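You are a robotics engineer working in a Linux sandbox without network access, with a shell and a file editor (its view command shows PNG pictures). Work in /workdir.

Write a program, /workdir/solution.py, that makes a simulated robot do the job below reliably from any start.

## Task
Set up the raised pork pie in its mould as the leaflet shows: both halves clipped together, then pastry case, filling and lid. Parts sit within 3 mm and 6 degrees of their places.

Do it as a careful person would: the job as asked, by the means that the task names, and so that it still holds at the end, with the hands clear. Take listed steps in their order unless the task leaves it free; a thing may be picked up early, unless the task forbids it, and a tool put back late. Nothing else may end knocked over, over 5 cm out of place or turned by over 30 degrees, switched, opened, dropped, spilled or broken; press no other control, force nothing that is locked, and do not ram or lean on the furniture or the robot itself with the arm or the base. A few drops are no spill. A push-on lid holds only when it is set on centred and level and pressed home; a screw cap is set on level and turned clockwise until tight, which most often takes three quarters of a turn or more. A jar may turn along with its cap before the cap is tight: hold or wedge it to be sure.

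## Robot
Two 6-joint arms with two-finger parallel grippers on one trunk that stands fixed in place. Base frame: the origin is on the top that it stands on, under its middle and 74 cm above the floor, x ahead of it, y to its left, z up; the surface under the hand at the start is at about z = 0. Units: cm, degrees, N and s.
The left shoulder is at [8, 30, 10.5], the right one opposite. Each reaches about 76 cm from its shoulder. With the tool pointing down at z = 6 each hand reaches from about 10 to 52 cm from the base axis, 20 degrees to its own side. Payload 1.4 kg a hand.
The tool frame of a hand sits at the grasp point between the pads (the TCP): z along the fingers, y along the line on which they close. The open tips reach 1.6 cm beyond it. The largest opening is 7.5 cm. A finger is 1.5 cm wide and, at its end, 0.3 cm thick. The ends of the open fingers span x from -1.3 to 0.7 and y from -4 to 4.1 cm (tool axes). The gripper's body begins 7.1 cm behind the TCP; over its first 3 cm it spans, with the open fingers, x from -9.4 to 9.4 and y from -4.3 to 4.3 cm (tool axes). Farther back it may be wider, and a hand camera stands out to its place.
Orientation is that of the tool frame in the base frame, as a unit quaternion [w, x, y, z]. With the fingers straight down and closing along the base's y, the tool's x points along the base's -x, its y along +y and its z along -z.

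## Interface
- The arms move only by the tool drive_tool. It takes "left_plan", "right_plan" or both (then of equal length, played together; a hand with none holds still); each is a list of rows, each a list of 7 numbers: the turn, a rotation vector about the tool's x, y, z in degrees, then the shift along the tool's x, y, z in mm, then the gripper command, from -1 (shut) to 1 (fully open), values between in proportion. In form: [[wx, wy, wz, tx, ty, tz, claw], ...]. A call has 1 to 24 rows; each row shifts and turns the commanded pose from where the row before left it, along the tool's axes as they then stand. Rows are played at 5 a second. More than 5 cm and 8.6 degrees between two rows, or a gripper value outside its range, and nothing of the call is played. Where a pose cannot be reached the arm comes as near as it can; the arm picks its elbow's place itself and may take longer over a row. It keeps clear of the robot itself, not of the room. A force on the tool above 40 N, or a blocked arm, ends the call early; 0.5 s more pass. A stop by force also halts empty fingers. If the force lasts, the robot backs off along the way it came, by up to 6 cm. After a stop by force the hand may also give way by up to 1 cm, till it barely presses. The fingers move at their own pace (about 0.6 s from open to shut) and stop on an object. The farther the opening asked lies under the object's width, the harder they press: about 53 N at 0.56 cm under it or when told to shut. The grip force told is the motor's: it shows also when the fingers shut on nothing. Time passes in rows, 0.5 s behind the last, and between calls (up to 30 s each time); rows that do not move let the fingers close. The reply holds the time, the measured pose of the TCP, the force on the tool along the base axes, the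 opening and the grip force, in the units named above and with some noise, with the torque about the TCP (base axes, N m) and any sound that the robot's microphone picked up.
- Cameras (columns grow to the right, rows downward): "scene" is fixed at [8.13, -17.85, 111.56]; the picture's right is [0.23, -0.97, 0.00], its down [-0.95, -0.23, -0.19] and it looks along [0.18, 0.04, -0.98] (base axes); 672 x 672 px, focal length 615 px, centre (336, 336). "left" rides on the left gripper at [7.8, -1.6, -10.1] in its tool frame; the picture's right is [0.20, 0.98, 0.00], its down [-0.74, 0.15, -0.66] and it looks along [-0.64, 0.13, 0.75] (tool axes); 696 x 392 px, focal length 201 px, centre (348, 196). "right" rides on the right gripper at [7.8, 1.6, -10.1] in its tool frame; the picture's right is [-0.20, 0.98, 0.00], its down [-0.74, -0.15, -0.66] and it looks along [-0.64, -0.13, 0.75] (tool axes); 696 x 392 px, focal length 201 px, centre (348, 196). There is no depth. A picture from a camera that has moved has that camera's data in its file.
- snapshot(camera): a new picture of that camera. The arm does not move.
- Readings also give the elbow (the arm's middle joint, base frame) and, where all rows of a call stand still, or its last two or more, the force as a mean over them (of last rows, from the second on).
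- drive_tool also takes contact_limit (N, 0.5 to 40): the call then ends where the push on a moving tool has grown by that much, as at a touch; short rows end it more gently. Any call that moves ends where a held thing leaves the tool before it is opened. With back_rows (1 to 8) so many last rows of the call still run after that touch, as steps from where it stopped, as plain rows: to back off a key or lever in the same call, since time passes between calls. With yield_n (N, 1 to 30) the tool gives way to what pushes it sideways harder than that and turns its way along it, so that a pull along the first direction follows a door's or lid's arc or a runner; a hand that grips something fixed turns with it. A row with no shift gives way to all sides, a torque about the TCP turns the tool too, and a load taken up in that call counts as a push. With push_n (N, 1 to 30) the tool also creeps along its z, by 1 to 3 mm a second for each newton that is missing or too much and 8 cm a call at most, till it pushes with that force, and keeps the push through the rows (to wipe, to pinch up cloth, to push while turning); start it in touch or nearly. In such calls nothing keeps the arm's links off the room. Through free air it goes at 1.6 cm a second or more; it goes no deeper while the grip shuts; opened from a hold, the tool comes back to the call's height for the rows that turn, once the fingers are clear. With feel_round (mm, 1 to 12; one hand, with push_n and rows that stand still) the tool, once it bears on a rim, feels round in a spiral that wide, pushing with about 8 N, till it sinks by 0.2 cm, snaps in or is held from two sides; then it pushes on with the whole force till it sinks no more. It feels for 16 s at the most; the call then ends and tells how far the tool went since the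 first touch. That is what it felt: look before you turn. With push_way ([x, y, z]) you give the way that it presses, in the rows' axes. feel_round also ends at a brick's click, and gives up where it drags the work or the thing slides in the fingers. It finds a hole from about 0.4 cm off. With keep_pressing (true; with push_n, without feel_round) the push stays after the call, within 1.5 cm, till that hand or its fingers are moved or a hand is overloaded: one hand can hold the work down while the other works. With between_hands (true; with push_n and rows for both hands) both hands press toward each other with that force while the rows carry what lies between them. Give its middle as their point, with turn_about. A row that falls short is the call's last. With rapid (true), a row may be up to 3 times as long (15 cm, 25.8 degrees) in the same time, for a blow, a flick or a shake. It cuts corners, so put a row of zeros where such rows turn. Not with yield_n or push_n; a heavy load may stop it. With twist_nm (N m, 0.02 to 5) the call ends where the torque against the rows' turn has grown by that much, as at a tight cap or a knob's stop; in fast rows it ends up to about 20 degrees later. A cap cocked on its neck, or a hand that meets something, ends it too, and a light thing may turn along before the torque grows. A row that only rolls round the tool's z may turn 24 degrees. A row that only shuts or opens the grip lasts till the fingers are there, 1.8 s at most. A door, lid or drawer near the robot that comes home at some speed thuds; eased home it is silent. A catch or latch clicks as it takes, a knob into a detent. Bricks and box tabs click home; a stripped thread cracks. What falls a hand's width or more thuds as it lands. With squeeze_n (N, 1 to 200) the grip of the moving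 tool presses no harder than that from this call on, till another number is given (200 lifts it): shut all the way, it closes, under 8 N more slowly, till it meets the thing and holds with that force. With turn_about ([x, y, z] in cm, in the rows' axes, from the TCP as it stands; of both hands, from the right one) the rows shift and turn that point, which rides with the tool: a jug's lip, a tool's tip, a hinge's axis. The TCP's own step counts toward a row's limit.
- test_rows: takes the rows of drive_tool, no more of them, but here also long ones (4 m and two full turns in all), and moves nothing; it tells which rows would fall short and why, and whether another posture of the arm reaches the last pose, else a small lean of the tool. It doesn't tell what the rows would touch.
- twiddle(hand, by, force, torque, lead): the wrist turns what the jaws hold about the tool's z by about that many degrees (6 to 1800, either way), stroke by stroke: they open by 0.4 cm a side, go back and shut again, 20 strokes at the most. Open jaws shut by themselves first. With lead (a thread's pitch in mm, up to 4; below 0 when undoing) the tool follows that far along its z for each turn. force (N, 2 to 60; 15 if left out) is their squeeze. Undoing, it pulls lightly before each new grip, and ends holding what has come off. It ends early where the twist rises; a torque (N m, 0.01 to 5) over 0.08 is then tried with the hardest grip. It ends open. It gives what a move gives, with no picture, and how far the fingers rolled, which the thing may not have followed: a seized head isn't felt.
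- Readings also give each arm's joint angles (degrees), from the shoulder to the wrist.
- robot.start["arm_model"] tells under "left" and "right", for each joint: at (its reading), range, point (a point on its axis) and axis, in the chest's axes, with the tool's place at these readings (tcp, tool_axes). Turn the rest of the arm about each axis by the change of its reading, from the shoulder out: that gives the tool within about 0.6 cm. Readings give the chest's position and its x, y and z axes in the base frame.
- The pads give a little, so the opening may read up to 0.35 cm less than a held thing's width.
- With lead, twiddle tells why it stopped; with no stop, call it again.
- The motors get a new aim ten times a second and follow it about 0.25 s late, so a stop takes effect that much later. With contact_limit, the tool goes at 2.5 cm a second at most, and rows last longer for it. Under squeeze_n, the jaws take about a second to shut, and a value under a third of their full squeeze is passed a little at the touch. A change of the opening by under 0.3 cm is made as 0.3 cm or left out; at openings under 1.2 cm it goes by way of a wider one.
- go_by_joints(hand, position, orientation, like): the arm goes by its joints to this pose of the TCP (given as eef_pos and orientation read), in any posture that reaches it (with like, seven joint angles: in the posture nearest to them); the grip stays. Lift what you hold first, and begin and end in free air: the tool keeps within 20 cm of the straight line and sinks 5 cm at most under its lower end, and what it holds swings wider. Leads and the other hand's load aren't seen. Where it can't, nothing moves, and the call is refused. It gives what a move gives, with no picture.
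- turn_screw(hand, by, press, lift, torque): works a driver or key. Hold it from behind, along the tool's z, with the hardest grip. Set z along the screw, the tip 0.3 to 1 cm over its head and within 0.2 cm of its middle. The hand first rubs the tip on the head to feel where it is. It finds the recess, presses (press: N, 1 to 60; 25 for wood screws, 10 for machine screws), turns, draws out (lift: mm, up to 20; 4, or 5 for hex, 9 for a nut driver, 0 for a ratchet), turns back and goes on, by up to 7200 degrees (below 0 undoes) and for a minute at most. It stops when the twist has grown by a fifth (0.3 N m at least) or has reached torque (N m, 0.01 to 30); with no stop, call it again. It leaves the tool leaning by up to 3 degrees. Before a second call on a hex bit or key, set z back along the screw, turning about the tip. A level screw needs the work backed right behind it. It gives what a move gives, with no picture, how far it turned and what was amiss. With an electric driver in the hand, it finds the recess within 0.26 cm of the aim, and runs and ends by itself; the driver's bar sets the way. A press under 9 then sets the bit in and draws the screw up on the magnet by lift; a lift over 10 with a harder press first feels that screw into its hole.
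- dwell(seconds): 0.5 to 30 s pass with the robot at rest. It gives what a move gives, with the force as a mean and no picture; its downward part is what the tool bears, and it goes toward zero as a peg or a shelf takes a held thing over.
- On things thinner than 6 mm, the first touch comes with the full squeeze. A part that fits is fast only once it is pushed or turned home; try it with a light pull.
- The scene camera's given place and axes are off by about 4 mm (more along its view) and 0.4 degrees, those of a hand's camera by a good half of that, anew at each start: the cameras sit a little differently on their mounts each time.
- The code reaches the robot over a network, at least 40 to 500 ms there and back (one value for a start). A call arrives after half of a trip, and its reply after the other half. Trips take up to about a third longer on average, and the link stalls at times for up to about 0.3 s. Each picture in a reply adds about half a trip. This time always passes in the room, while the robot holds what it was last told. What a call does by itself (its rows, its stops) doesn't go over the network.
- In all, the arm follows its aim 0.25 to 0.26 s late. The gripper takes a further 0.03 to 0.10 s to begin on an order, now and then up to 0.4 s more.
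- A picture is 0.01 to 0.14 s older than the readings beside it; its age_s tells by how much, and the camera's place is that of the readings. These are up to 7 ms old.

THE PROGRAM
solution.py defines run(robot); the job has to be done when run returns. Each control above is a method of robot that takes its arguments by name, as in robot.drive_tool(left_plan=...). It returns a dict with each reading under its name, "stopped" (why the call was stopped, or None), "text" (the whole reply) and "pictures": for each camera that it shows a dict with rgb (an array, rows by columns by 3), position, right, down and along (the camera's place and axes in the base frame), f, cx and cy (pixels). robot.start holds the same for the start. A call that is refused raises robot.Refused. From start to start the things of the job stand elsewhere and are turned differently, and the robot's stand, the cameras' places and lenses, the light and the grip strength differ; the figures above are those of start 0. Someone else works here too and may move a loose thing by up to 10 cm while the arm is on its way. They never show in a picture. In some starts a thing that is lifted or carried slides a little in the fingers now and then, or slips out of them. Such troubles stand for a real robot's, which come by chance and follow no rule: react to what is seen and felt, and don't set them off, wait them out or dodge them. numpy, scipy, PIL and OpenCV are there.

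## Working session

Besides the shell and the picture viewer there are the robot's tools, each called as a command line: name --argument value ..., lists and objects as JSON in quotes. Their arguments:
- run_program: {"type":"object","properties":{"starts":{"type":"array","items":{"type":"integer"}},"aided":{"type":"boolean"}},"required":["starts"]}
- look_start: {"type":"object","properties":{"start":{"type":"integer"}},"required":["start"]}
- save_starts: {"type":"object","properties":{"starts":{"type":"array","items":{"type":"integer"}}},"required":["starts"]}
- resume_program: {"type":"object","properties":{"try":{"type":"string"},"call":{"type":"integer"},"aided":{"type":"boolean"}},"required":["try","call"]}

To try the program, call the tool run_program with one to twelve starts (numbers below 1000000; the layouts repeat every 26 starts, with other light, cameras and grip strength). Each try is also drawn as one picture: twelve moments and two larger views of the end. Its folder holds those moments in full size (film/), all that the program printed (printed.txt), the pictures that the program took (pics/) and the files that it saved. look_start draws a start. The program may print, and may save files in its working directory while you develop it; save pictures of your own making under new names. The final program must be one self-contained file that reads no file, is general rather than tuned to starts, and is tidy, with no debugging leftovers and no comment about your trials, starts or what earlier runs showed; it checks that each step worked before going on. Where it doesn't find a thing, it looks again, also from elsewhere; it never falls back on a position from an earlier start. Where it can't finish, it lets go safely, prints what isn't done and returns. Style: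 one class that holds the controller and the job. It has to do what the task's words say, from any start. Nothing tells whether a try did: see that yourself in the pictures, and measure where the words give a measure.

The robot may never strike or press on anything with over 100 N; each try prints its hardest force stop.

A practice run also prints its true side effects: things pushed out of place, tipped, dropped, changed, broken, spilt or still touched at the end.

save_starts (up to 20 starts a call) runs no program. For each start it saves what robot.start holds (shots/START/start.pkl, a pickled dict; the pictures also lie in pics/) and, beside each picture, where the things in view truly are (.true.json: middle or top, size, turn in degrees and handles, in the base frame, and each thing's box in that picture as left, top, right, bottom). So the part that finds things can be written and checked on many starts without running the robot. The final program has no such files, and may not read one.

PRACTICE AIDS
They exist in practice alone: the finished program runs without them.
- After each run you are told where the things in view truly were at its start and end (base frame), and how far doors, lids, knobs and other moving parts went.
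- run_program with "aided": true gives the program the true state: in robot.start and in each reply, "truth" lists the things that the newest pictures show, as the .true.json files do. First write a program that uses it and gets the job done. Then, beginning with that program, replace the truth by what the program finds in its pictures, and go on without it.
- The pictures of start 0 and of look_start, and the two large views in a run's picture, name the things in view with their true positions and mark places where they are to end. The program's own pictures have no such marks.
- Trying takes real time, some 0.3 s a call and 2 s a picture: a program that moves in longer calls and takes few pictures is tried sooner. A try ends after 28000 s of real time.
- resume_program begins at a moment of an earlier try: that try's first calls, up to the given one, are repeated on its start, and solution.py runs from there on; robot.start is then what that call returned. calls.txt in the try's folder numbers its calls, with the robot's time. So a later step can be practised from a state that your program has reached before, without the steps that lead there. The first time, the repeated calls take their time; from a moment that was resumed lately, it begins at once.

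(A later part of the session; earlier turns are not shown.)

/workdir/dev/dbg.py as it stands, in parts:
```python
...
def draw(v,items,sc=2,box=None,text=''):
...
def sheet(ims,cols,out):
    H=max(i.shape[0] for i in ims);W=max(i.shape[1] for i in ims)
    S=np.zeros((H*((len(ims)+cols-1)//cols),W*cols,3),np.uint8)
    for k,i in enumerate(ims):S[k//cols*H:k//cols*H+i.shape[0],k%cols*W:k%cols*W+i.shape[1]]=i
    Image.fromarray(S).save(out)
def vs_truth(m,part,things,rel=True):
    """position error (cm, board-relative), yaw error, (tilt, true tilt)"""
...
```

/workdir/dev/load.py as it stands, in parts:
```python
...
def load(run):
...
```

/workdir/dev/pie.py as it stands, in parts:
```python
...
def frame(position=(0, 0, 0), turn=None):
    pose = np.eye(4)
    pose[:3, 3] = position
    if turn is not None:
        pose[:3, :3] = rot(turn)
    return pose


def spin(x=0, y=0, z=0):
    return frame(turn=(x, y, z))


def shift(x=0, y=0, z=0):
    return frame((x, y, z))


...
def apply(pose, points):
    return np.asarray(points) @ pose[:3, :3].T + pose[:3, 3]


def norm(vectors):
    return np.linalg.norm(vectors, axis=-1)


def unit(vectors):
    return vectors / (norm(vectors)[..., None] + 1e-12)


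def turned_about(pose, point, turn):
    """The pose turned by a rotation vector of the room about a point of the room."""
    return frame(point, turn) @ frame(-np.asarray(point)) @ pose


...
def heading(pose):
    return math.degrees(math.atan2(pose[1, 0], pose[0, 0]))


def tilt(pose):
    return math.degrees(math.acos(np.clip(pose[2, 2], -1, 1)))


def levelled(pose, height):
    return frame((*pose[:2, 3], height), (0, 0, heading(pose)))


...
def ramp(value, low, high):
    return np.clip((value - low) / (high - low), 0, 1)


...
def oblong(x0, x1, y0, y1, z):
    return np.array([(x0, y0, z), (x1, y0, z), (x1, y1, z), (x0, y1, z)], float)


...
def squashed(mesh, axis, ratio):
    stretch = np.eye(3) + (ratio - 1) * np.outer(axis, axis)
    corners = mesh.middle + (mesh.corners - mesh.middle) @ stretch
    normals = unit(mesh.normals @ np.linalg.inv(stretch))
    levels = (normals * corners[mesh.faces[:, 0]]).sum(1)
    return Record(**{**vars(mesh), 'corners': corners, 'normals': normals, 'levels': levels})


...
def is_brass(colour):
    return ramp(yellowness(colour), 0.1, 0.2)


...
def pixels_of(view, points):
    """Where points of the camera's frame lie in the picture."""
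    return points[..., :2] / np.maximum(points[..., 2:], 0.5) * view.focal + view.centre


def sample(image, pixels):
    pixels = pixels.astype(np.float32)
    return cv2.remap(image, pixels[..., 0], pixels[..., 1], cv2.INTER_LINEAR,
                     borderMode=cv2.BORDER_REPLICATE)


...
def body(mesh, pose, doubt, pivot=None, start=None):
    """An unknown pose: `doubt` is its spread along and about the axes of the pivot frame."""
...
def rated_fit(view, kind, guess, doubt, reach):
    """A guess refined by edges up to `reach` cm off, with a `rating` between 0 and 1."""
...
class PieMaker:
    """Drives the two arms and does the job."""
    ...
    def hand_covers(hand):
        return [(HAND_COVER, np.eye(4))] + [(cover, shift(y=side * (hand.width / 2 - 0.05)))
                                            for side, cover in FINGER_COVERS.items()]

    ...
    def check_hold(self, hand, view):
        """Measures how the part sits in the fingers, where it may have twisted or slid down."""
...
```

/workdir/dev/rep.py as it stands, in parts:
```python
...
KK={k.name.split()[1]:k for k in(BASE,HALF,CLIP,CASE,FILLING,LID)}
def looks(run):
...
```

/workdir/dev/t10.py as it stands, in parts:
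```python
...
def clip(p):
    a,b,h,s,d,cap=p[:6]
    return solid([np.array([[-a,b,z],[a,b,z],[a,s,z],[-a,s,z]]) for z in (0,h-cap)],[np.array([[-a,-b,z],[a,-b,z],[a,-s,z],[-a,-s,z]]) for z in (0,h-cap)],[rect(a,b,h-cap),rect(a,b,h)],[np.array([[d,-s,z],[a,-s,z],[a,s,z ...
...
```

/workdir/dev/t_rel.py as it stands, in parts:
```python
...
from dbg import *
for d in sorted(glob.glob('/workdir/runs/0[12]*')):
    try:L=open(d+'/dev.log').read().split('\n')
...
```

View /tmp/m.png

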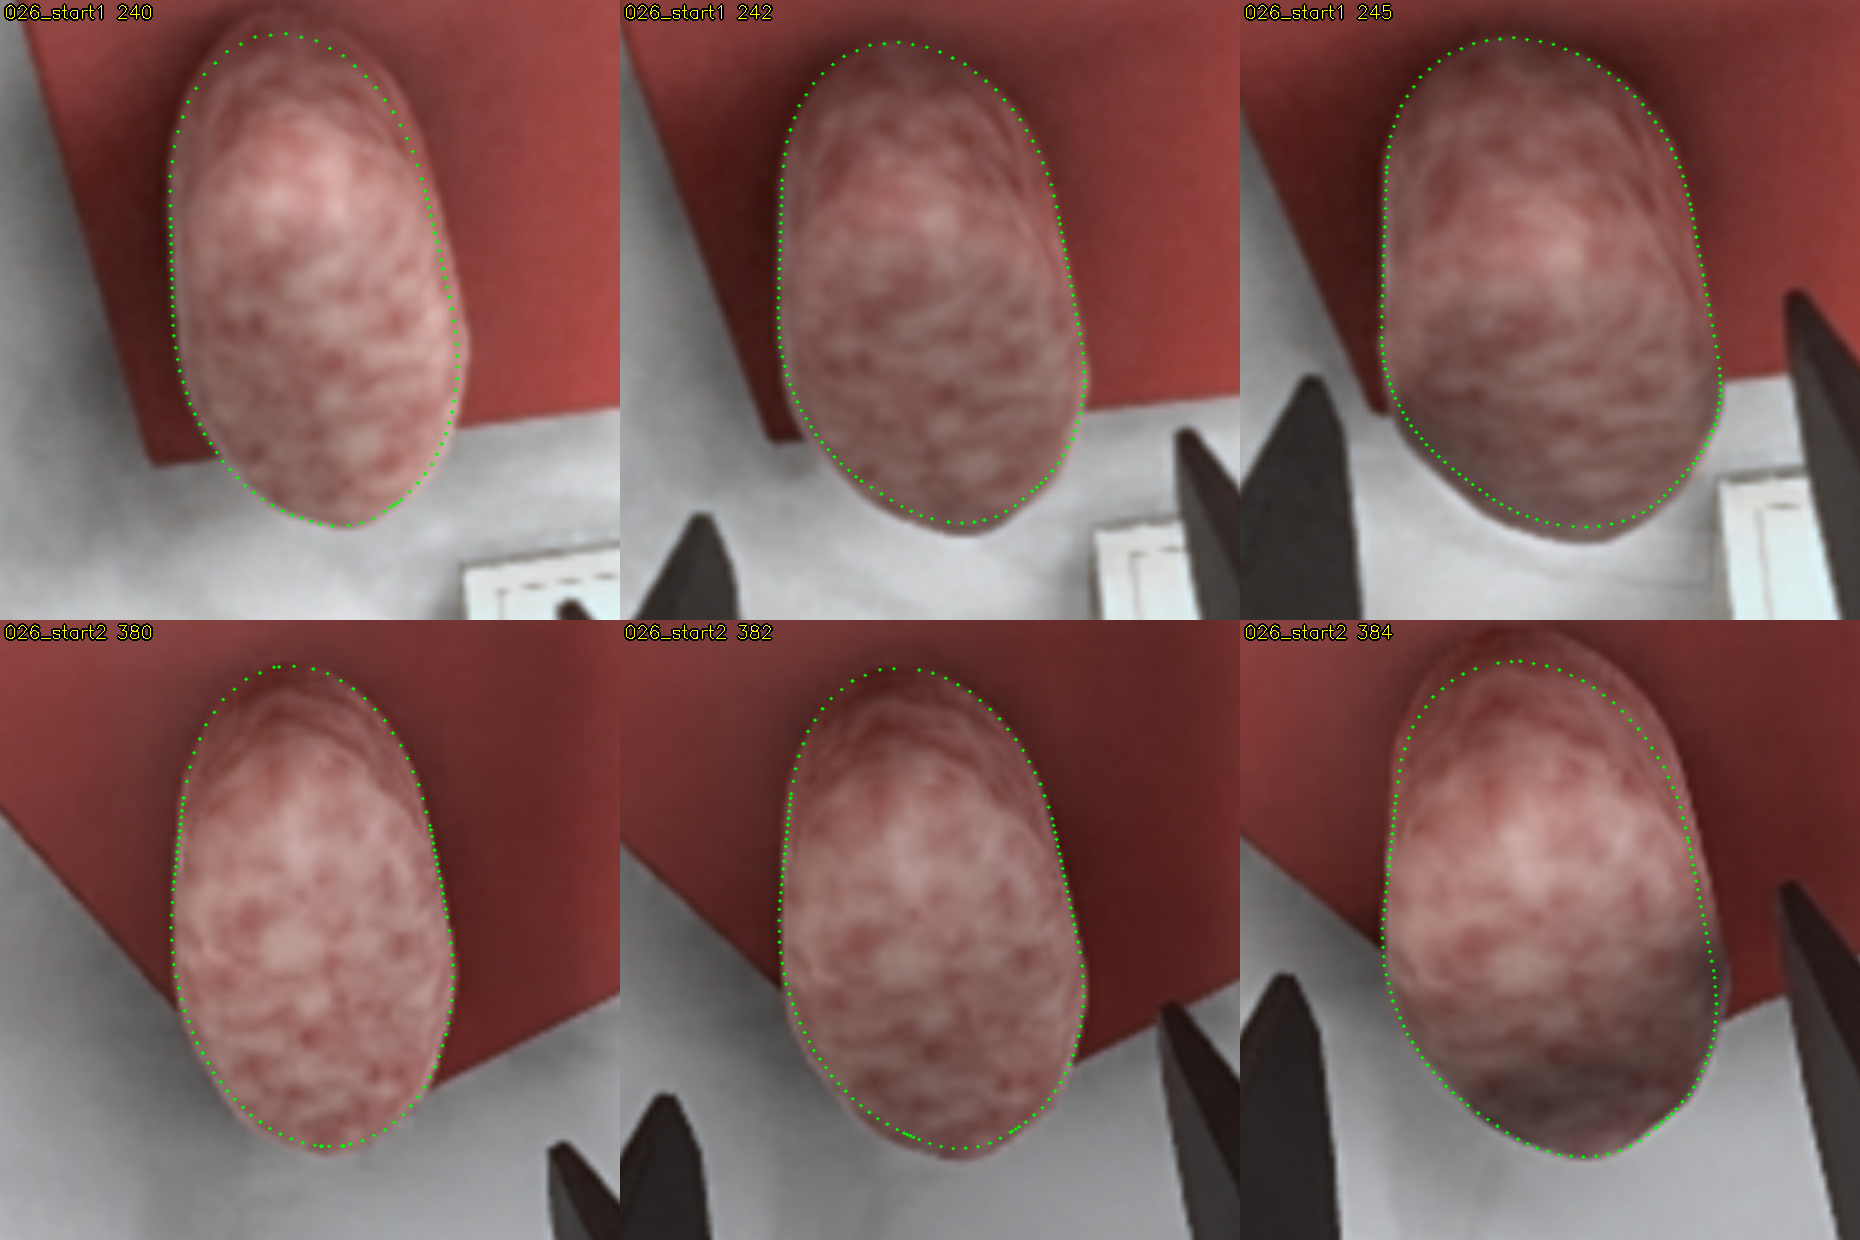

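```bash
cd /workdir/dev; export OMP_NUM_THREADS=1; cat > mk_held.py <<'E'
"""collects held looks over the mould with true poses -> /tmp/held.pkl"""
from rep import *
out=[]
for d in sorted(glob.glob('/workdir/runs/0[12]*')):
  run=d[14:]
  try:
    for c,m,h,v,T,s in looks(run):
        if not h.part or not T or m.base.pose is None:continue
        k=h.part.kind;P=h.pose@h.hold;onb=inv(m.base.pose)@P
        if abs(onb[0,3])>9 or abs(onb[1,3])>3 or tilt(P)>20:continue
        e=vs_truth(m,Record(kind=k,pose=P),T)
        if not e or norm(e[0])>1.2 or not [t for t in T if 'base' in t['name']]:continue
        if k is not HALF and onb[2,3]<PLACES[k.name][2,3]+k.mouth-.1:continue
        c0=apply(P,k.mesh.middle);Q=frame(-e[0])@turned_about(P,c0,(0,0,-e[1]))
        img=np.clip(v.image+.5,0,255).astype(np.uint8)
        out.append(dict(run=run,call=c,kind=k.name.split()[1],img=img,pose=v.pose,focal=v.focal,centre=v.centre,tool=h.pose,width=h.width,true=Q,est=P,tilts=e[2],parts=s['parts']))
  except Exception as e:print(run,repr(e)[:60])
pickle.dump(out,open('/tmp/held.pkl','wb'))
import collections;print(collections.Counter((o['kind']) for o in out),len({o['run'] for o in out}))
E
python3 mk_held.py; cat > t_bias.py <<'E'
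from rep import *
import collections
def mkview(o):
    v=Record(pose=o['pose'],focal=o['focal'],centre=o['centre'],image=o['img'].astype(np.float32),mask=None,blockers=[])
    v.riders=[(a,inv(o['pose'])@o['tool']@b) for a,b in PieMaker.hand_covers(Record(width=o['width']))];return v
def held_mesh(o,mesh):
    w={'case':6,'filling':mesh.size[1],'lid':1.9}.get(o['kind'])
    return squashed(mesh,(inv(o['true'])@o['tool'])[:3,1],(o['width']+.08)/w) if w else mesh
D=pickle.load(open('/tmp/held.pkl','rb'))
if __name__=='__main__':
  R=collections.defaultdict(lambda:collections.defaultdict(list))
  for o in D:
    if o['tilts'][1]>3:continue
    k=KK[o['kind']];v=mkview(o);b=body(held_mesh(o,k.mesh),o['est'],(.4,.4,.4,1,1,1.5));fit(v,[b],(3,2,1.5,1,1,1))
    c=apply(o['true'],k.mesh.middle);ray=unit(c-v.pose[:3,3])
    R[o['kind']][o['run']].append([(apply(P,k.mesh.middle)-c)@ray for P in(o['est'],b.pose)]+[b.support])
  for n,r in R.items():
    a=np.array([np.mean(x,0) for x in r.values()]);print(n,len(a),'mean',a.mean(0),'sd',a.std(0));print('   est',a[:,0]);print('  free',a[:,1])
E
python3 t_bias.py
```

```text
010_start14 FileNotFoundError(2, 'No such file or directory')
010_start4 FileNotFoundError(2, 'No such file or directory')
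011_start4 FileNotFoundError(2, 'No such file or directory')
012_start4 KeyError('grasp')
013_start30 FileNotFoundError(2, 'No such file or directory')
015_start4 KeyError('grasp')
016_start4 KeyError('grasp')
017_start4 KeyError('grasp')
021_start14 FileNotFoundError(2, 'No such file or directory')
Counter({'half': 170, 'clip': 149, 'case': 48, 'lid': 27, 'filling': 21}) 16
half 16 mean [-0.1  -0.15  0.51] sd [0.08 0.12 0.06]
   est [-0.17 -0.16 -0.24 -0.08 -0.19 -0.12  0.   -0.1   0.03 -0.08  0.01 -0.09 -0.18 -0.19 -0.02 -0.1 ]
  free [-0.35 -0.2  -0.26 -0.04 -0.18 -0.37  0.08 -0.16  0.06 -0.13 -0.05 -0.09 -0.2  -0.21 -0.07 -0.22]
clip 15 mean [0.04 0.   0.56] sd [0.06 0.09 0.05]
   est [ 0.05 -0.01  0.08 -0.   -0.04  0.02  0.02  0.12  0.03  0.07  0.13  0.04  0.14 -0.06 -0.06]
  free [-0.02 -0.17 -0.09 -0.09 -0.03 -0.07 -0.05  0.18  0.02  0.04  0.13  0.02  0.13 -0.03  0.02]
case 10 mean [-0.03 -0.03  0.61] sd [0.1  0.05 0.03]
   est [-0.04  0.07  0.01 -0.29 -0.01 -0.    0.05 -0.08  0.04 -0.09]
  free [-0.08 -0.08  0.04 -0.1  -0.01  0.02  0.02 -0.06  0.01 -0.02]
lid 6 mean [-0.06 -0.01  0.55] sd [0.05 0.07 0.04]
   est [-0.1  -0.1  -0.08 -0.04  0.06 -0.08]
  free [-0.08 -0.09  0.08  0.02  0.08 -0.07]
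filling 5 mean [ 0.01 -0.03  0.62] sd [0.14 0.04 0.03]
   est [ 0.04 -0.02  0.27 -0.16 -0.07]
  free [ 0.01  0.01 -0.08 -0.08 -0.  ]
```

```bash
cd /workdir/dev; export OMP_NUM_THREADS=1; cat > t_held.py <<'E'
"""replays hold episodes through check_hold; errors vs truth near the mould, in the base's axes"""
from rep import *
import collections,os
plays=eval(os.environ.get('PLAY','[None]'));only=os.environ['ONLY'];R=collections.defaultdict(list)
runs=[d[14:] for g in sys.argv[1:] for d in sorted(glob.glob('/workdir/runs/'+g)) if os.path.exists(d+'/states.pkl')]
for run in runs:
  last=None;ep=collections.defaultdict(list)
  for c,m,h,v,T,s in looks(run):
    if not h.part or not T:last=None;continue
    k=h.part.kind;n=k.name.split()[1]
    if n!=only:continue
    old=h.pose@h.hold;play0=k.play
    if last is None:last=[(s['grasp'],s['grasp'])]*len(plays)
    ax=last[0][1][1,:3];w={'case':6,'filling':4.54,'lid':1.9}.get(n) if abs(ax[2])<.5 else k.mesh.size[2]
    h.mesh=squashed(k.mesh,ax,(h.width+.08)/w) if k.squeeze<10 else k.mesh
    onb=inv(m.base.pose)@old;near=abs(onb[0,3])<7.5 and abs(onb[1,3])<1.5
    h.sunk=n!='half' and near and onb[2,3]<PLACES[k.name][2,3]+k.mouth-.9;h.bumped=n!='half' and near and onb[2,3]<PLACES[k.name][2,3]+k.mouth
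    Ps=[old]
    for i,p in enumerate(plays):
        k.play=p or play0;h.hold,h.grasp=last[i];m.check_hold(h,v);last[i]=h.hold,h.grasp;Ps.append(h.pose@h.hold)
    k.play=play0
    if not near:continue
    for i,P in enumerate(Ps):
        e=vs_truth(m,Record(kind=k,pose=P),T)
        if not e or norm(e[0])>2:break
        row=[*(e[0]@m.base.pose[:3,:3]),e[1],tilt(P)-e[2][1]];R[i,h.sunk].append(row);ep[i].append(row)
  if ep and os.environ.get('V'):print(run,*[np.mean(ep[i],0)[:3] for i in ep])
for i in sorted(R):
    r=np.array(R[i]);print(i,len(r),'rms',np.sqrt((r**2).mean(0)),'max',np.abs(r).max(0),'bias z %.2f'%r[:,2].mean())
E
(V=1 ONLY=filling PLAY="[None,(.12,.03,.15,1.5,.5,2),(.3,.05,.3,1.5,.5,2),(.3,.05,.3,1.5,2,2)]" python3 t_held.py '018*' '019*' '02*' > /tmp/f.txt &
V=1 ONLY=case PLAY="[None,(.12,.03,.15,1.5,2,3),(.3,.05,.3,1.5,2,3)]" python3 t_held.py '018*' '019*' '02*' > /tmp/c.txt; wait); cat /tmp/f.txt /tmp/c.txt
```

```text
020_start12 [-0.15  0.08 -0.28] [0.02 0.05 0.09] [0.04 0.03 0.17] [0.02 0.04 0.13] [0.02 0.04 0.12]
022_start0 [-0.02  0.02 -0.02] [-0.01  0.02 -0.02] [ 0.01  0.02 -0.04] [ 0.01  0.02 -0.05] [ 0.    0.02 -0.06]
024_start16 [-0.06  0.06 -0.03] [-0.06  0.06 -0.03] [-0.02  0.06 -0.04] [ 0.01  0.05 -0.05] [ 0.02  0.05 -0.08]
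024_start21 [-0.3  -0.05 -0.11] [-0.3  -0.05 -0.11] [-0.11 -0.03 -0.06] [ 0.02 -0.04 -0.01] [ 0.01 -0.04 -0.02]
026_start1 [ 0.18 -0.02  0.03] [ 0.18 -0.02  0.03] [ 0.11 -0.01  0.02] [ 0.07 -0.01 -0.  ] [ 0.07 -0.01 -0.01]
026_start2 [ 0.1   0.   -0.05] [ 0.09 -0.01  0.16] [ 0.04 -0.01  0.05] [ 0.02 -0.   -0.  ] [ 0.02  0.   -0.  ]
(0, np.False_) 26 rms [0.17 0.05 0.12 0.99 2.32] max [0.32 0.12 0.32 1.58 6.14] bias z -0.07
(0, np.True_) 13 rms [0.18 0.06 0.12 2.3  2.5 ] max [0.41 0.14 0.34 4.59 6.56] bias z -0.05
(1, np.False_) 26 rms [0.16 0.04 0.06 1.09 0.65] max [0.32 0.1  0.14 1.59 1.14] bias z -0.01
(1, np.True_) 13 rms [0.17 0.06 0.22 1.7  1.71] max [0.41 0.14 0.47 2.97 4.49] bias z 0.09
(2, np.False_) 26 rms [0.09 0.04 0.09 0.87 0.63] max [0.16 0.08 0.22 1.45 1.16] bias z 0.00
(2, np.True_) 13 rms [0.07 0.05 0.12 1.7  1.75] max [0.18 0.11 0.19 3.94 4.84] bias z 0.03
(3, np.False_) 26 rms [0.07 0.04 0.08 0.96 0.62] max [0.15 0.09 0.19 1.59 1.24] bias z 0.00
(3, np.True_) 13 rms [0.07 0.05 0.07 1.37 1.78] max [0.12 0.11 0.14 2.99 4.98] bias z -0.00
(4, np.False_) 26 rms [0.07 0.04 0.08 0.89 0.72] max [0.15 0.09 0.18 1.47 1.72] bias z -0.01
(4, np.True_) 13 rms [0.07 0.05 0.07 1.4  1.56] max [0.12 0.11 0.12 2.93 4.35] bias z -0.00
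020_start12 [-0.14  0.04  0.05] [0.01 0.04 0.14] [0.01 0.04 0.14] [0.01 0.04 0.14]
020_start14 [-0.23  0.    0.04] [-0.1   0.01  0.03] [-0.03  0.01  0.1 ] [-0.01  0.01  0.11]
022_start0 [-0.    0.   -0.01] [-0.    0.   -0.01] [-0.02  0.01 -0.02] [-0.03  0.01 -0.03]
022_start8 [-0.16  0.05  0.3 ] [-0.12  0.06  0.29] [ 0.06  0.06 -0.04] [ 0.04  0.06 -0.03]
023_start16 [0.02 0.05 0.04] [0.01 0.06 0.05] [0.01 0.06 0.04] [0.02 0.06 0.04]
024_start16 [-0.01  0.08  0.01] [-0.01  0.08  0.01] [ 0.01  0.08 -0.  ] [ 0.01  0.07 -0.01]
024_start2 [-0.09  0.1   0.  ] [-0.09  0.1   0.  ] [-0.06  0.11  0.03] [-0.06  0.11  0.04]
024_start21 [ 0.03 -0.02  0.06] [ 0.03 -0.02  0.06] [ 0.02 -0.02  0.05] [ 0.   -0.02  0.04]
026_start1 [-0.04  0.01  0.01] [-0.04  0.01  0.01] [-0.03  0.01  0.02] [-0.03  0.01  0.03]
026_start2 [0.09 0.06 0.06] [0.09 0.06 0.06] [0.05 0.06 0.02] [0.04 0.07 0.01]
(0, np.False_) 59 rms [0.1  0.06 0.09 1.43 1.16] max [0.27 0.16 0.32 5.25 3.52] bias z 0.05
(0, np.True_) 25 rms [0.15 0.05 0.11 1.35 2.45] max [0.45 0.1  0.34 3.77 8.03] bias z 0.06
(1, np.False_) 59 rms [0.07 0.06 0.1  1.09 0.47] max [0.18 0.16 0.34 3.76 1.14] bias z 0.06
(1, np.True_) 25 rms [0.09 0.05 0.1  1.12 0.65] max [0.27 0.12 0.32 3.69 1.38] bias z 0.07
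(2, np.False_) 59 rms [0.05 0.06 0.08 0.73 0.48] max [0.14 0.16 0.2  2.13 0.99] bias z 0.04
(2, np.True_) 25 rms [0.05 0.06 0.07 0.63 0.56] max [0.09 0.11 0.16 1.18 0.95] bias z 0.05
(3, np.False_) 59 rms [0.05 0.06 0.08 0.7  0.48] max [0.14 0.16 0.2  2.18 1.  ] bias z 0.04
(3, np.True_) 25 rms [0.05 0.05 0.07 0.59 0.64] max [0.11 0.11 0.15 1.46 1.36] bias z 0.04
```

```bash
cd /workdir/dev; export OMP_NUM_THREADS=1; (ONLY=lid PLAY="[None,(.1,.03,.12,1.5,1.5,2),(.3,.05,.3,1.5,1.5,2)]" python3 t_held.py '018*' '019*' '02*' > /tmp/f.txt; ONLY=half PLAY="[None,(.03,.03,.04,2.5,2,1),(.15,.03,.15,2.5,2,1)]" python3 t_held.py '022*' '024*' '026*' > /tmp/h.txt &
V=1 ONLY=clip PLAY="[None,(.1,.03,.12,1,1,1)]" python3 t_held.py '022*' '024*' '026*' > /tmp/c.txt; wait); cat /tmp/f.txt /tmp/h.txt /tmp/c.txt
```

```text
(0, np.False_) 34 rms [0.14 0.12 0.05 0.86 0.46] max [0.23 0.25 0.11 2.94 0.98] bias z -0.03
(1, np.False_) 34 rms [0.13 0.12 0.05 0.54 0.38] max [0.23 0.26 0.11 1.62 0.71] bias z -0.03
(2, np.False_) 34 rms [0.12 0.12 0.08 0.54 0.33] max [0.22 0.25 0.18 1.65 0.66] bias z -0.06
(3, np.False_) 34 rms [0.12 0.11 0.1  0.51 0.34] max [0.21 0.24 0.25 1.49 0.68] bias z -0.08
(0, False) 103 rms [ 0.15  0.06  0.14  0.99 54.87] max [  0.43   0.17   0.5    3.07 178.42] bias z 0.03
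(1, False) 103 rms [ 0.15  0.06  0.13  0.69 54.56] max [  0.39   0.15   0.43   2.1  177.08] bias z 0.07
(2, False) 103 rms [ 0.13  0.06  0.13  0.78 54.33] max [  0.42   0.17   0.45   1.81 176.43] bias z 0.05
(3, False) 103 rms [ 0.16  0.06  0.17  0.89 54.22] max [  0.49   0.15   0.46   2.4  174.87] bias z 0.10
022_start0 [ 0.08 -0.   -0.  ] [0.07 0.   0.  ] [ 0.06  0.   -0.  ]
022_start8 [ 0.87 -0.16 -0.14] [ 0.8  -0.15 -0.14] [ 0.81 -0.14 -0.13]
024_start16 [-0.02 -0.03 -0.  ] [-0.02 -0.03 -0.  ] [-0.05 -0.03 -0.01]
024_start2 [ 0.01  0.06 -0.1 ] [-0.02  0.07 -0.1 ] [ 0.03  0.06 -0.08]
024_start21 [ 0.08 -0.04 -0.03] [ 0.08 -0.04 -0.03] [ 0.08 -0.04 -0.03]
026_start1 [-0.08  0.    0.  ] [-0.08  0.    0.  ] [-0.08  0.    0.01]
026_start10 [-0.05 -0.2  -0.1 ] [-0.01 -0.21 -0.07] [ 0.12 -0.22  0.15]
026_start2 [0.11 0.02 0.08] [0.11 0.02 0.08] [0.09 0.02 0.04]
026_start3 [-0.09 -0.03  0.15] [-0.09 -0.03  0.15] [-0.17 -0.02 -0.04]
(0, np.False_) 118 rms [ 0.32  0.19  0.14 81.    0.96] max [  1.64   0.46   0.33 180.     2.92] bias z -0.07
(0, np.True_) 90 rms [0.43 0.1  0.13 0.46 2.07] max [ 1.63  0.4   0.42  1.29 11.06] bias z 0.01
(1, np.False_) 118 rms [ 0.31  0.19  0.12 81.    1.73] max [  1.64   0.46   0.33 180.     4.94] bias z -0.06
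(1, np.True_) 90 rms [0.4  0.1  0.13 0.46 1.87] max [1.62 0.4  0.42 1.29 7.02] bias z 0.01
(2, np.False_) 118 rms [ 0.35  0.2   0.22 81.04  5.66] max [  1.54   0.48   0.58 180.    14.75] bias z 0.05
(2, np.True_) 90 rms [0.41 0.1  0.09 0.46 1.95] max [ 1.53  0.38  0.26  1.28 11.  ] bias z -0.02
```

```bash
cd /workdir/dev; export OMP_NUM_THREADS=1; cat > mk_clip.py <<'E'
"""first close looks at standing clips, with true poses -> /tmp/clip.pkl"""
from rep import *
import os
out=[]
for d in sorted(glob.glob('/workdir/runs/02*')):
  run=d[14:]
  if not os.path.exists(d+'/states.pkl'):continue
  cs={int(l.split()[0]):l for l in open(d+'/dev.log') if 'inspect clip' in l}
  for c,m,h,v,T,s in looks(run):
    if c not in cs or not T:continue
    b=[t for t in T if 'board' in t['name']]
    if not b:continue
    A=m.board@inv(frame((*b[0]['centre'][:2],0),(0,0,b[0]['yaw'])))
    ts=[t for t in T if 'clip' in t['name'] and t['tilt']<5 and t['centre'][2]<4.45]
    Ps=[A@frame((*t['centre'][:2],1.5),(0,0,t['yaw'])) for t in ts];Ps=[P for P in Ps if norm((P-h.pose)[:2,3])<5]
    if Ps:out.append(dict(run=run,call=c,img=np.clip(v.image+.5,0,255).astype(np.uint8),pose=v.pose,focal=v.focal,centre=v.centre,tool=h.pose,width=h.width,true=Ps[0],board=m.board))
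pickle.dump(out,open('/tmp/clip.pkl','wb'));print(len(out))
from t_bias import mkview
ims=[]
for o in out:
    v=mkview(o);q=pixels_of(v,apply(inv(v.pose)@o['true'],CLIP.mesh.middle))
    ims.append(draw(v,[],3,(max(q[0]-36,0),max(q[1]-40,0),q[0]+36,q[1]+40),f"{o['run'][1:3]}_{o['run'][9:]} {o['call']}"))
sheet(ims,9,'/tmp/m.png')
E
python3 mk_clip.py
```

```text
35
```

View /tmp/m.png

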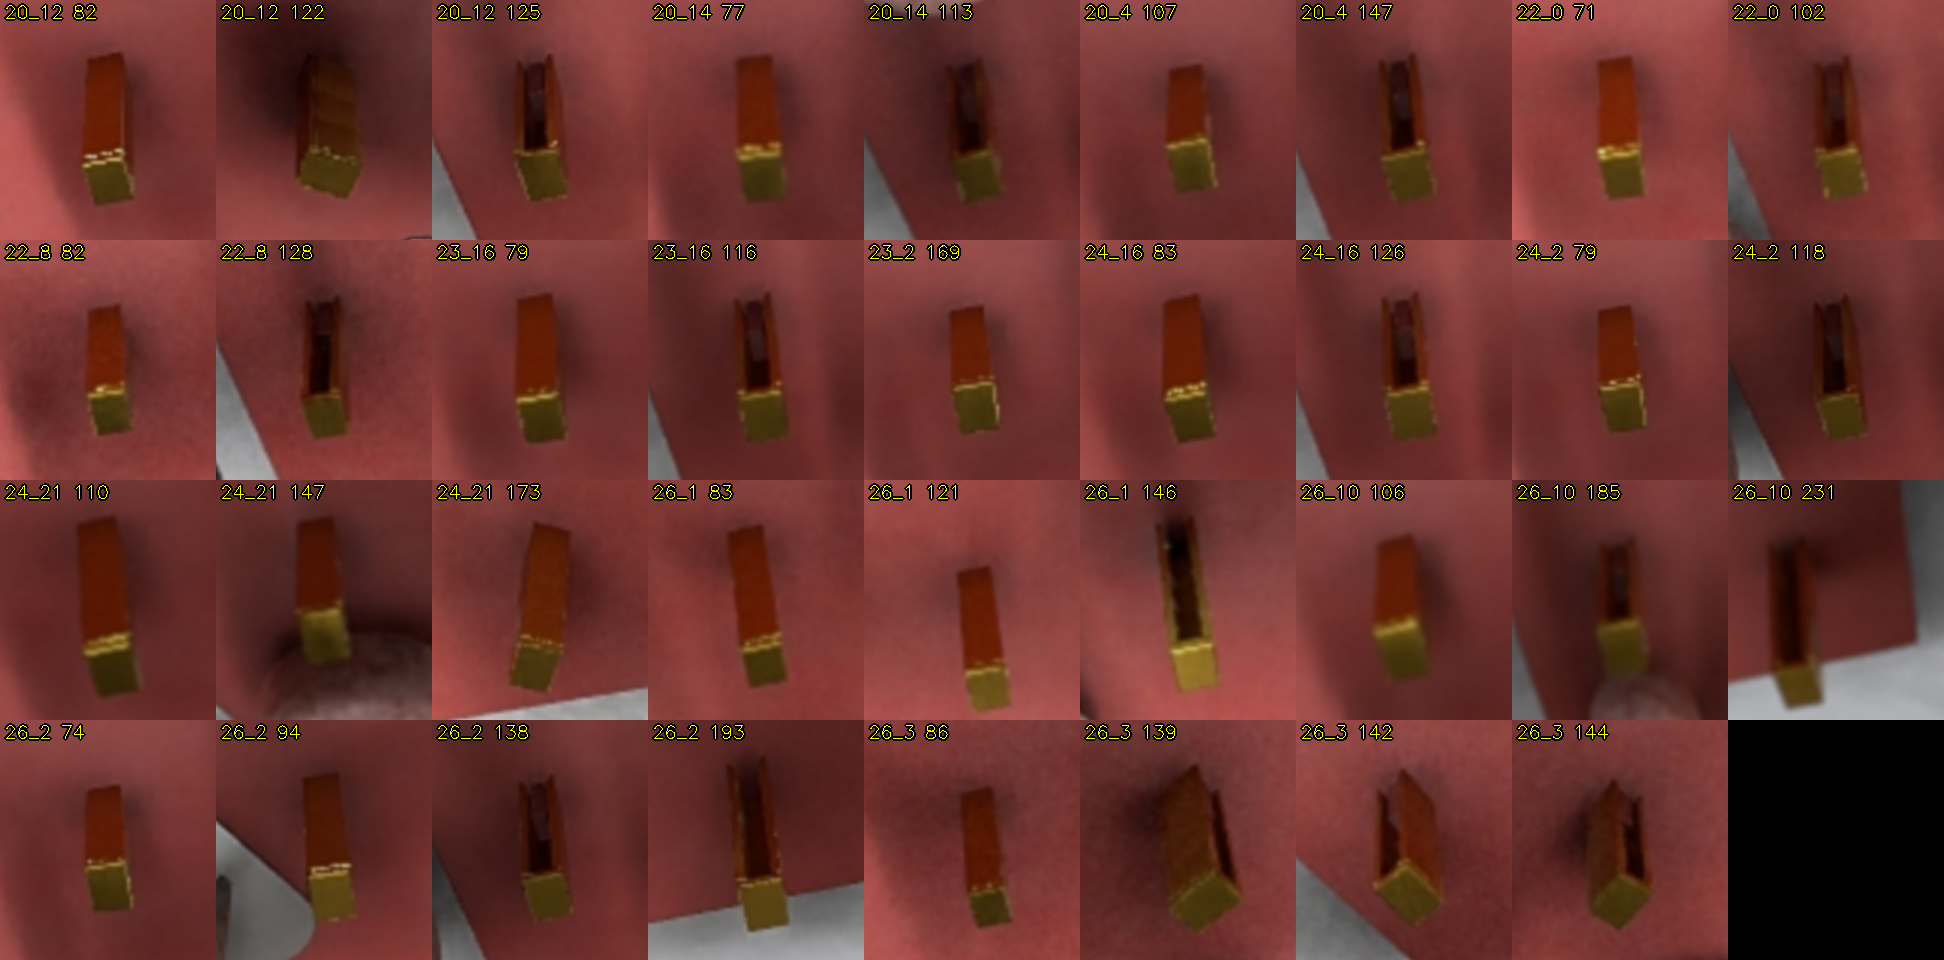

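```bash
cd /workdir/dev; export OMP_NUM_THREADS=1; cat > t_clip.py <<'E'
from rep import *
from t_bias import mkview
def slot(view,pose):
    pts=np.array([[(-.8,y,z) for z in np.linspace(2.5,4.8,8)] for y in(0,-.45,.45)])
    c=sample(view.image,pixels_of(view,apply(inv(view.pose)@pose,pts))).sum(-1).mean(1)
    return 1-c[0]/c[1:].mean(),1-c[0]/c[1:].min()
for o in pickle.load(open('/tmp/clip.pkl','rb')):
    v=mkview(o);P=max((rated_fit(v,CLIP,o['true']@shift(x,y),RESTING,.5) for x in(-1,0,1) for y in(-1,0,1)),key=lambda f:f.rating);P=levelled(P.pose,1.5);P[:3,:3]=o['true'][:3,:3]
    R=[rated_fit(v,CLIP,P@spin(z=a),(.3,.3,.01,.05,.05,10),.3) for a in range(0,360,30)]
    b=max(R,key=lambda f:f.support);e=unit(apply(inv(P),v.pose[:3,3])[:2])
    Q=R[0].pose if e[0]<0 else R[6].pose
    print(o['run'],o['call'],' '.join('%2d'%(100*f.support) for f in R),'best %4d'%heading(inv(P)@b.pose),'facing %.1f'%-e[0],'slot %.2f %.2f'%slot(v,Q))
E
python3 t_clip.py
```

```text
020_start12 82 65 32 42 44 31 30 44 24 47 41 36 35 best   -1 facing -1.0 slot 0.04 0.03
020_start12 122 50 30 24 25 19 28 43 28 27 32 29 31 best    0 facing -0.4 slot 0.07 -0.22
020_start12 125 53 23 38 38 34 46 53 37 37 43 31 41 best   -1 facing 1.0 slot 0.47 0.41
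020_start14 77 57 17 31 34 22 25 34 19 44 35 27 26 best    0 facing -1.0 slot 0.03 0.03
020_start14 113 40 19 28 30 21 31 42 28 25 35 23 31 best  178 facing 1.0 slot 0.33 0.33
020_start4 107 55 21 34 37 24 23 38 20 40 35 30 41 best    0 facing -1.0 slot 0.02 0.01
020_start4 147 50 20 31 39 28 33 50 31 32 43 21 26 best  177 facing 1.0 slot 0.49 0.47
022_start0 71 63 21 30 36 22 28 36 22 47 36 33 31 best   -2 facing -1.0 slot 0.03 0.03
022_start0 102 49 23 43 38 26 37 49 30 28 45 31 32 best  176 facing 1.0 slot 0.38 0.28
022_start8 82 55 24 33 41 27 31 37 26 43 39 36 33 best   -3 facing -1.0 slot 0.03 0.02
022_start8 128 52 25 45 33 33 40 52 35 38 34 35 43 best  179 facing 1.0 slot 0.74 0.71
023_start16 79 55 21 40 35 23 28 37 21 44 35 36 34 best   -5 facing -1.0 slot 0.02 0.02
023_start16 116 53 21 34 44 25 32 55 33 34 48 28 28 best  179 facing 1.0 slot 0.34 0.31
023_start2 169 63 43 38 41 27 29 45 20 46 42 35 30 best    0 facing -1.0 slot 0.02 0.01
024_start16 83 56 22 37 43 25 26 38 23 44 30 18 49 best   -5 facing -1.0 slot 0.01 0.01
024_start16 126 55 19 38 41 31 33 55 40 39 45 33 28 best  176 facing 1.0 slot 0.43 0.35
024_start2 79 69 20 28 47 24 27 40 26 43 45 38 27 best    1 facing -1.0 slot 0.00 -0.00
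024_start2 118 51 19 31 43 34 38 49 34 31 46 29 37 best    0 facing 1.0 slot 0.49 0.41
024_start21 110 53 15 33 35 17 20 35 17 39 35 31 43 best   -4 facing -1.0 slot 0.02 0.00
024_start21 147 48 24 33 34 17 19 33 16 39 33 28 20 best    1 facing -1.0 slot 0.01 0.01
024_start21 173 54 36 30 36 37 20 37 21 25 40 33 20 best    0 facing -1.0 slot 0.02 0.01
026_start1 83 65 19 38 36 22 30 39 21 46 38 28 33 best    0 facing -1.0 slot 0.03 0.02
026_start1 121 64 18 27 57 23 28 45 22 50 50 28 27 best   -1 facing -1.0 slot 0.06 0.05
026_start1 146 62 27 39 45 28 40 63 30 39 38 26 39 best  179 facing 1.0 slot 0.72 0.71
026_start10 106 44 24 35 19 22 18 29 18 41 17 25 23 best    0 facing -1.0 slot 0.03 0.01
026_start10 185 36 14 24 27 19 24 37 25 22 30 16 21 best  178 facing 1.0 slot 0.39 0.28
026_start10 231 41 29 41 35 30 27 46 31 35 35 24 28 best  178 facing 1.0 slot 0.62 0.62
026_start2 74 62 20 30 48 22 26 42 21 40 45 34 48 best   -4 facing -1.0 slot 0.00 -0.00
026_start2 94 64 20 32 46 26 25 38 21 48 43 28 55 best   -1 facing -1.0 slot 0.02 -0.02
026_start2 138 46 21 36 39 29 41 47 32 33 43 26 35 best  178 facing 1.0 slot 0.42 0.39
026_start2 193 55 17 35 40 27 28 55 34 28 45 24 32 best  178 facing 1.0 slot 0.57 0.53
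026_start3 86 41 21 29 37 22 26 29 22 34 37 29 28 best    0 facing -1.0 slot 0.05 0.03
026_start3 139 43 31 26 27 30 37 46 35 33 37 29 36 best  168 facing 0.5 slot 0.71 0.62
026_start3 142 47 52 42 32 42 35 45 41 44 28 34 30 best   45 facing 0.8 slot 0.53 0.51
026_start3 144 41 29 33 26 42 38 39 26 38 28 42 46 best  -44 facing 0.8 slot 0.68 0.65
```

```bash
cd /workdir/dev; export OMP_NUM_THREADS=1; cat > t_clip.py <<'E'
from rep import *
from t_bias import mkview
def slot(view,pose):
    end=np.sign(apply(inv(pose),view.pose[:3,3])[0])
    pts=np.array([[(.8*end,y,z) for z in np.linspace(2.5,4.8,8)] for y in(0,-.45,.45)])
    c=sample(view.image,pixels_of(view,apply(inv(view.pose)@pose,pts))).sum(-1).mean(1)
    return -end*ramp(1-c[0]/c[1:].min(),.08,.3)
def cap(view,pose):
    pts=np.array([oblong(-.65,.65,-.45,.45,5.6),oblong(-.95,.95,-.75,.75,5.6)])
    c=sample(view.image,pixels_of(view,apply(inv(view.pose)@pose,pts)))
    return (ramp(c[0,:,1]/(c[0,:,0]+1),.55,.75)*is_brass(c[0])).mean()
for o in pickle.load(open('/tmp/clip.pkl','rb')):
    v=mkview(o);P=max((rated_fit(v,CLIP,o['true']@shift(x,y),RESTING,.5) for x in(-1,0,1) for y in(-1,0,1)),key=lambda f:f.rating);P=levelled(P.pose,1.5);P[:3,:3]=o['true'][:3,:3]
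    R=[rated_fit(v,CLIP,P@spin(z=a),(.3,.3,.01,.05,.05,10),.3) for a in range(10,360,20)];out=[]
    for w,u in((.15,0),(.15,.2)):
        sc=[(f.support+w*slot(v,f.pose)+u*cap(v,f.pose),heading(inv(P)@f.pose)) for f in R]
        out.append('%.2f'%(max(s for s,a in sc if abs(a)<12)-max(s for s,a in sc if abs(a)>20)))
    print(o['run'][1:3]+o['run'][9:],o['call'],*out,end=' | ')
E
python3 t_clip.py
```

```text
2012 82 0.16 0.20 | 2012 122 0.04 0.04 | 2012 125 0.21 0.24 | 2014 77 0.12 0.21 | 2014 113 0.20 0.23 | 204 107 0.16 0.17 | 204 147 0.22 0.27 | 220 71 0.15 0.22 | 220 102 0.17 0.25 | 228 82 0.10 0.16 | 228 128 0.22 0.26 | 2316 79 0.10 0.16 | 2316 116 0.20 0.27 | 232 169 0.17 0.18 | 2416 83 0.12 0.15 | 2416 126 0.25 0.29 | 242 79 0.19 0.20 | 242 118 0.18 0.21 | 2421 110 0.13 0.17 | 2421 147 0.09 0.15 | 2421 173 0.14 0.17 | 261 83 0.14 0.18 | 261 121 0.07 0.11 | 261 146 0.28 0.29 | 2610 106 0.03 0.06 | 2610 185 0.20 0.28 | 2610 231 0.21 0.25 | 262 74 0.13 0.14 | 262 94 0.18 0.26 | 262 138 0.13 0.20 | 262 193 0.26 0.29 | 263 86 0.02 -0.00 | 263 139 0.21 0.28 | 263 142 0.10 0.20 | 263 144 0.11 0.19 | 
```

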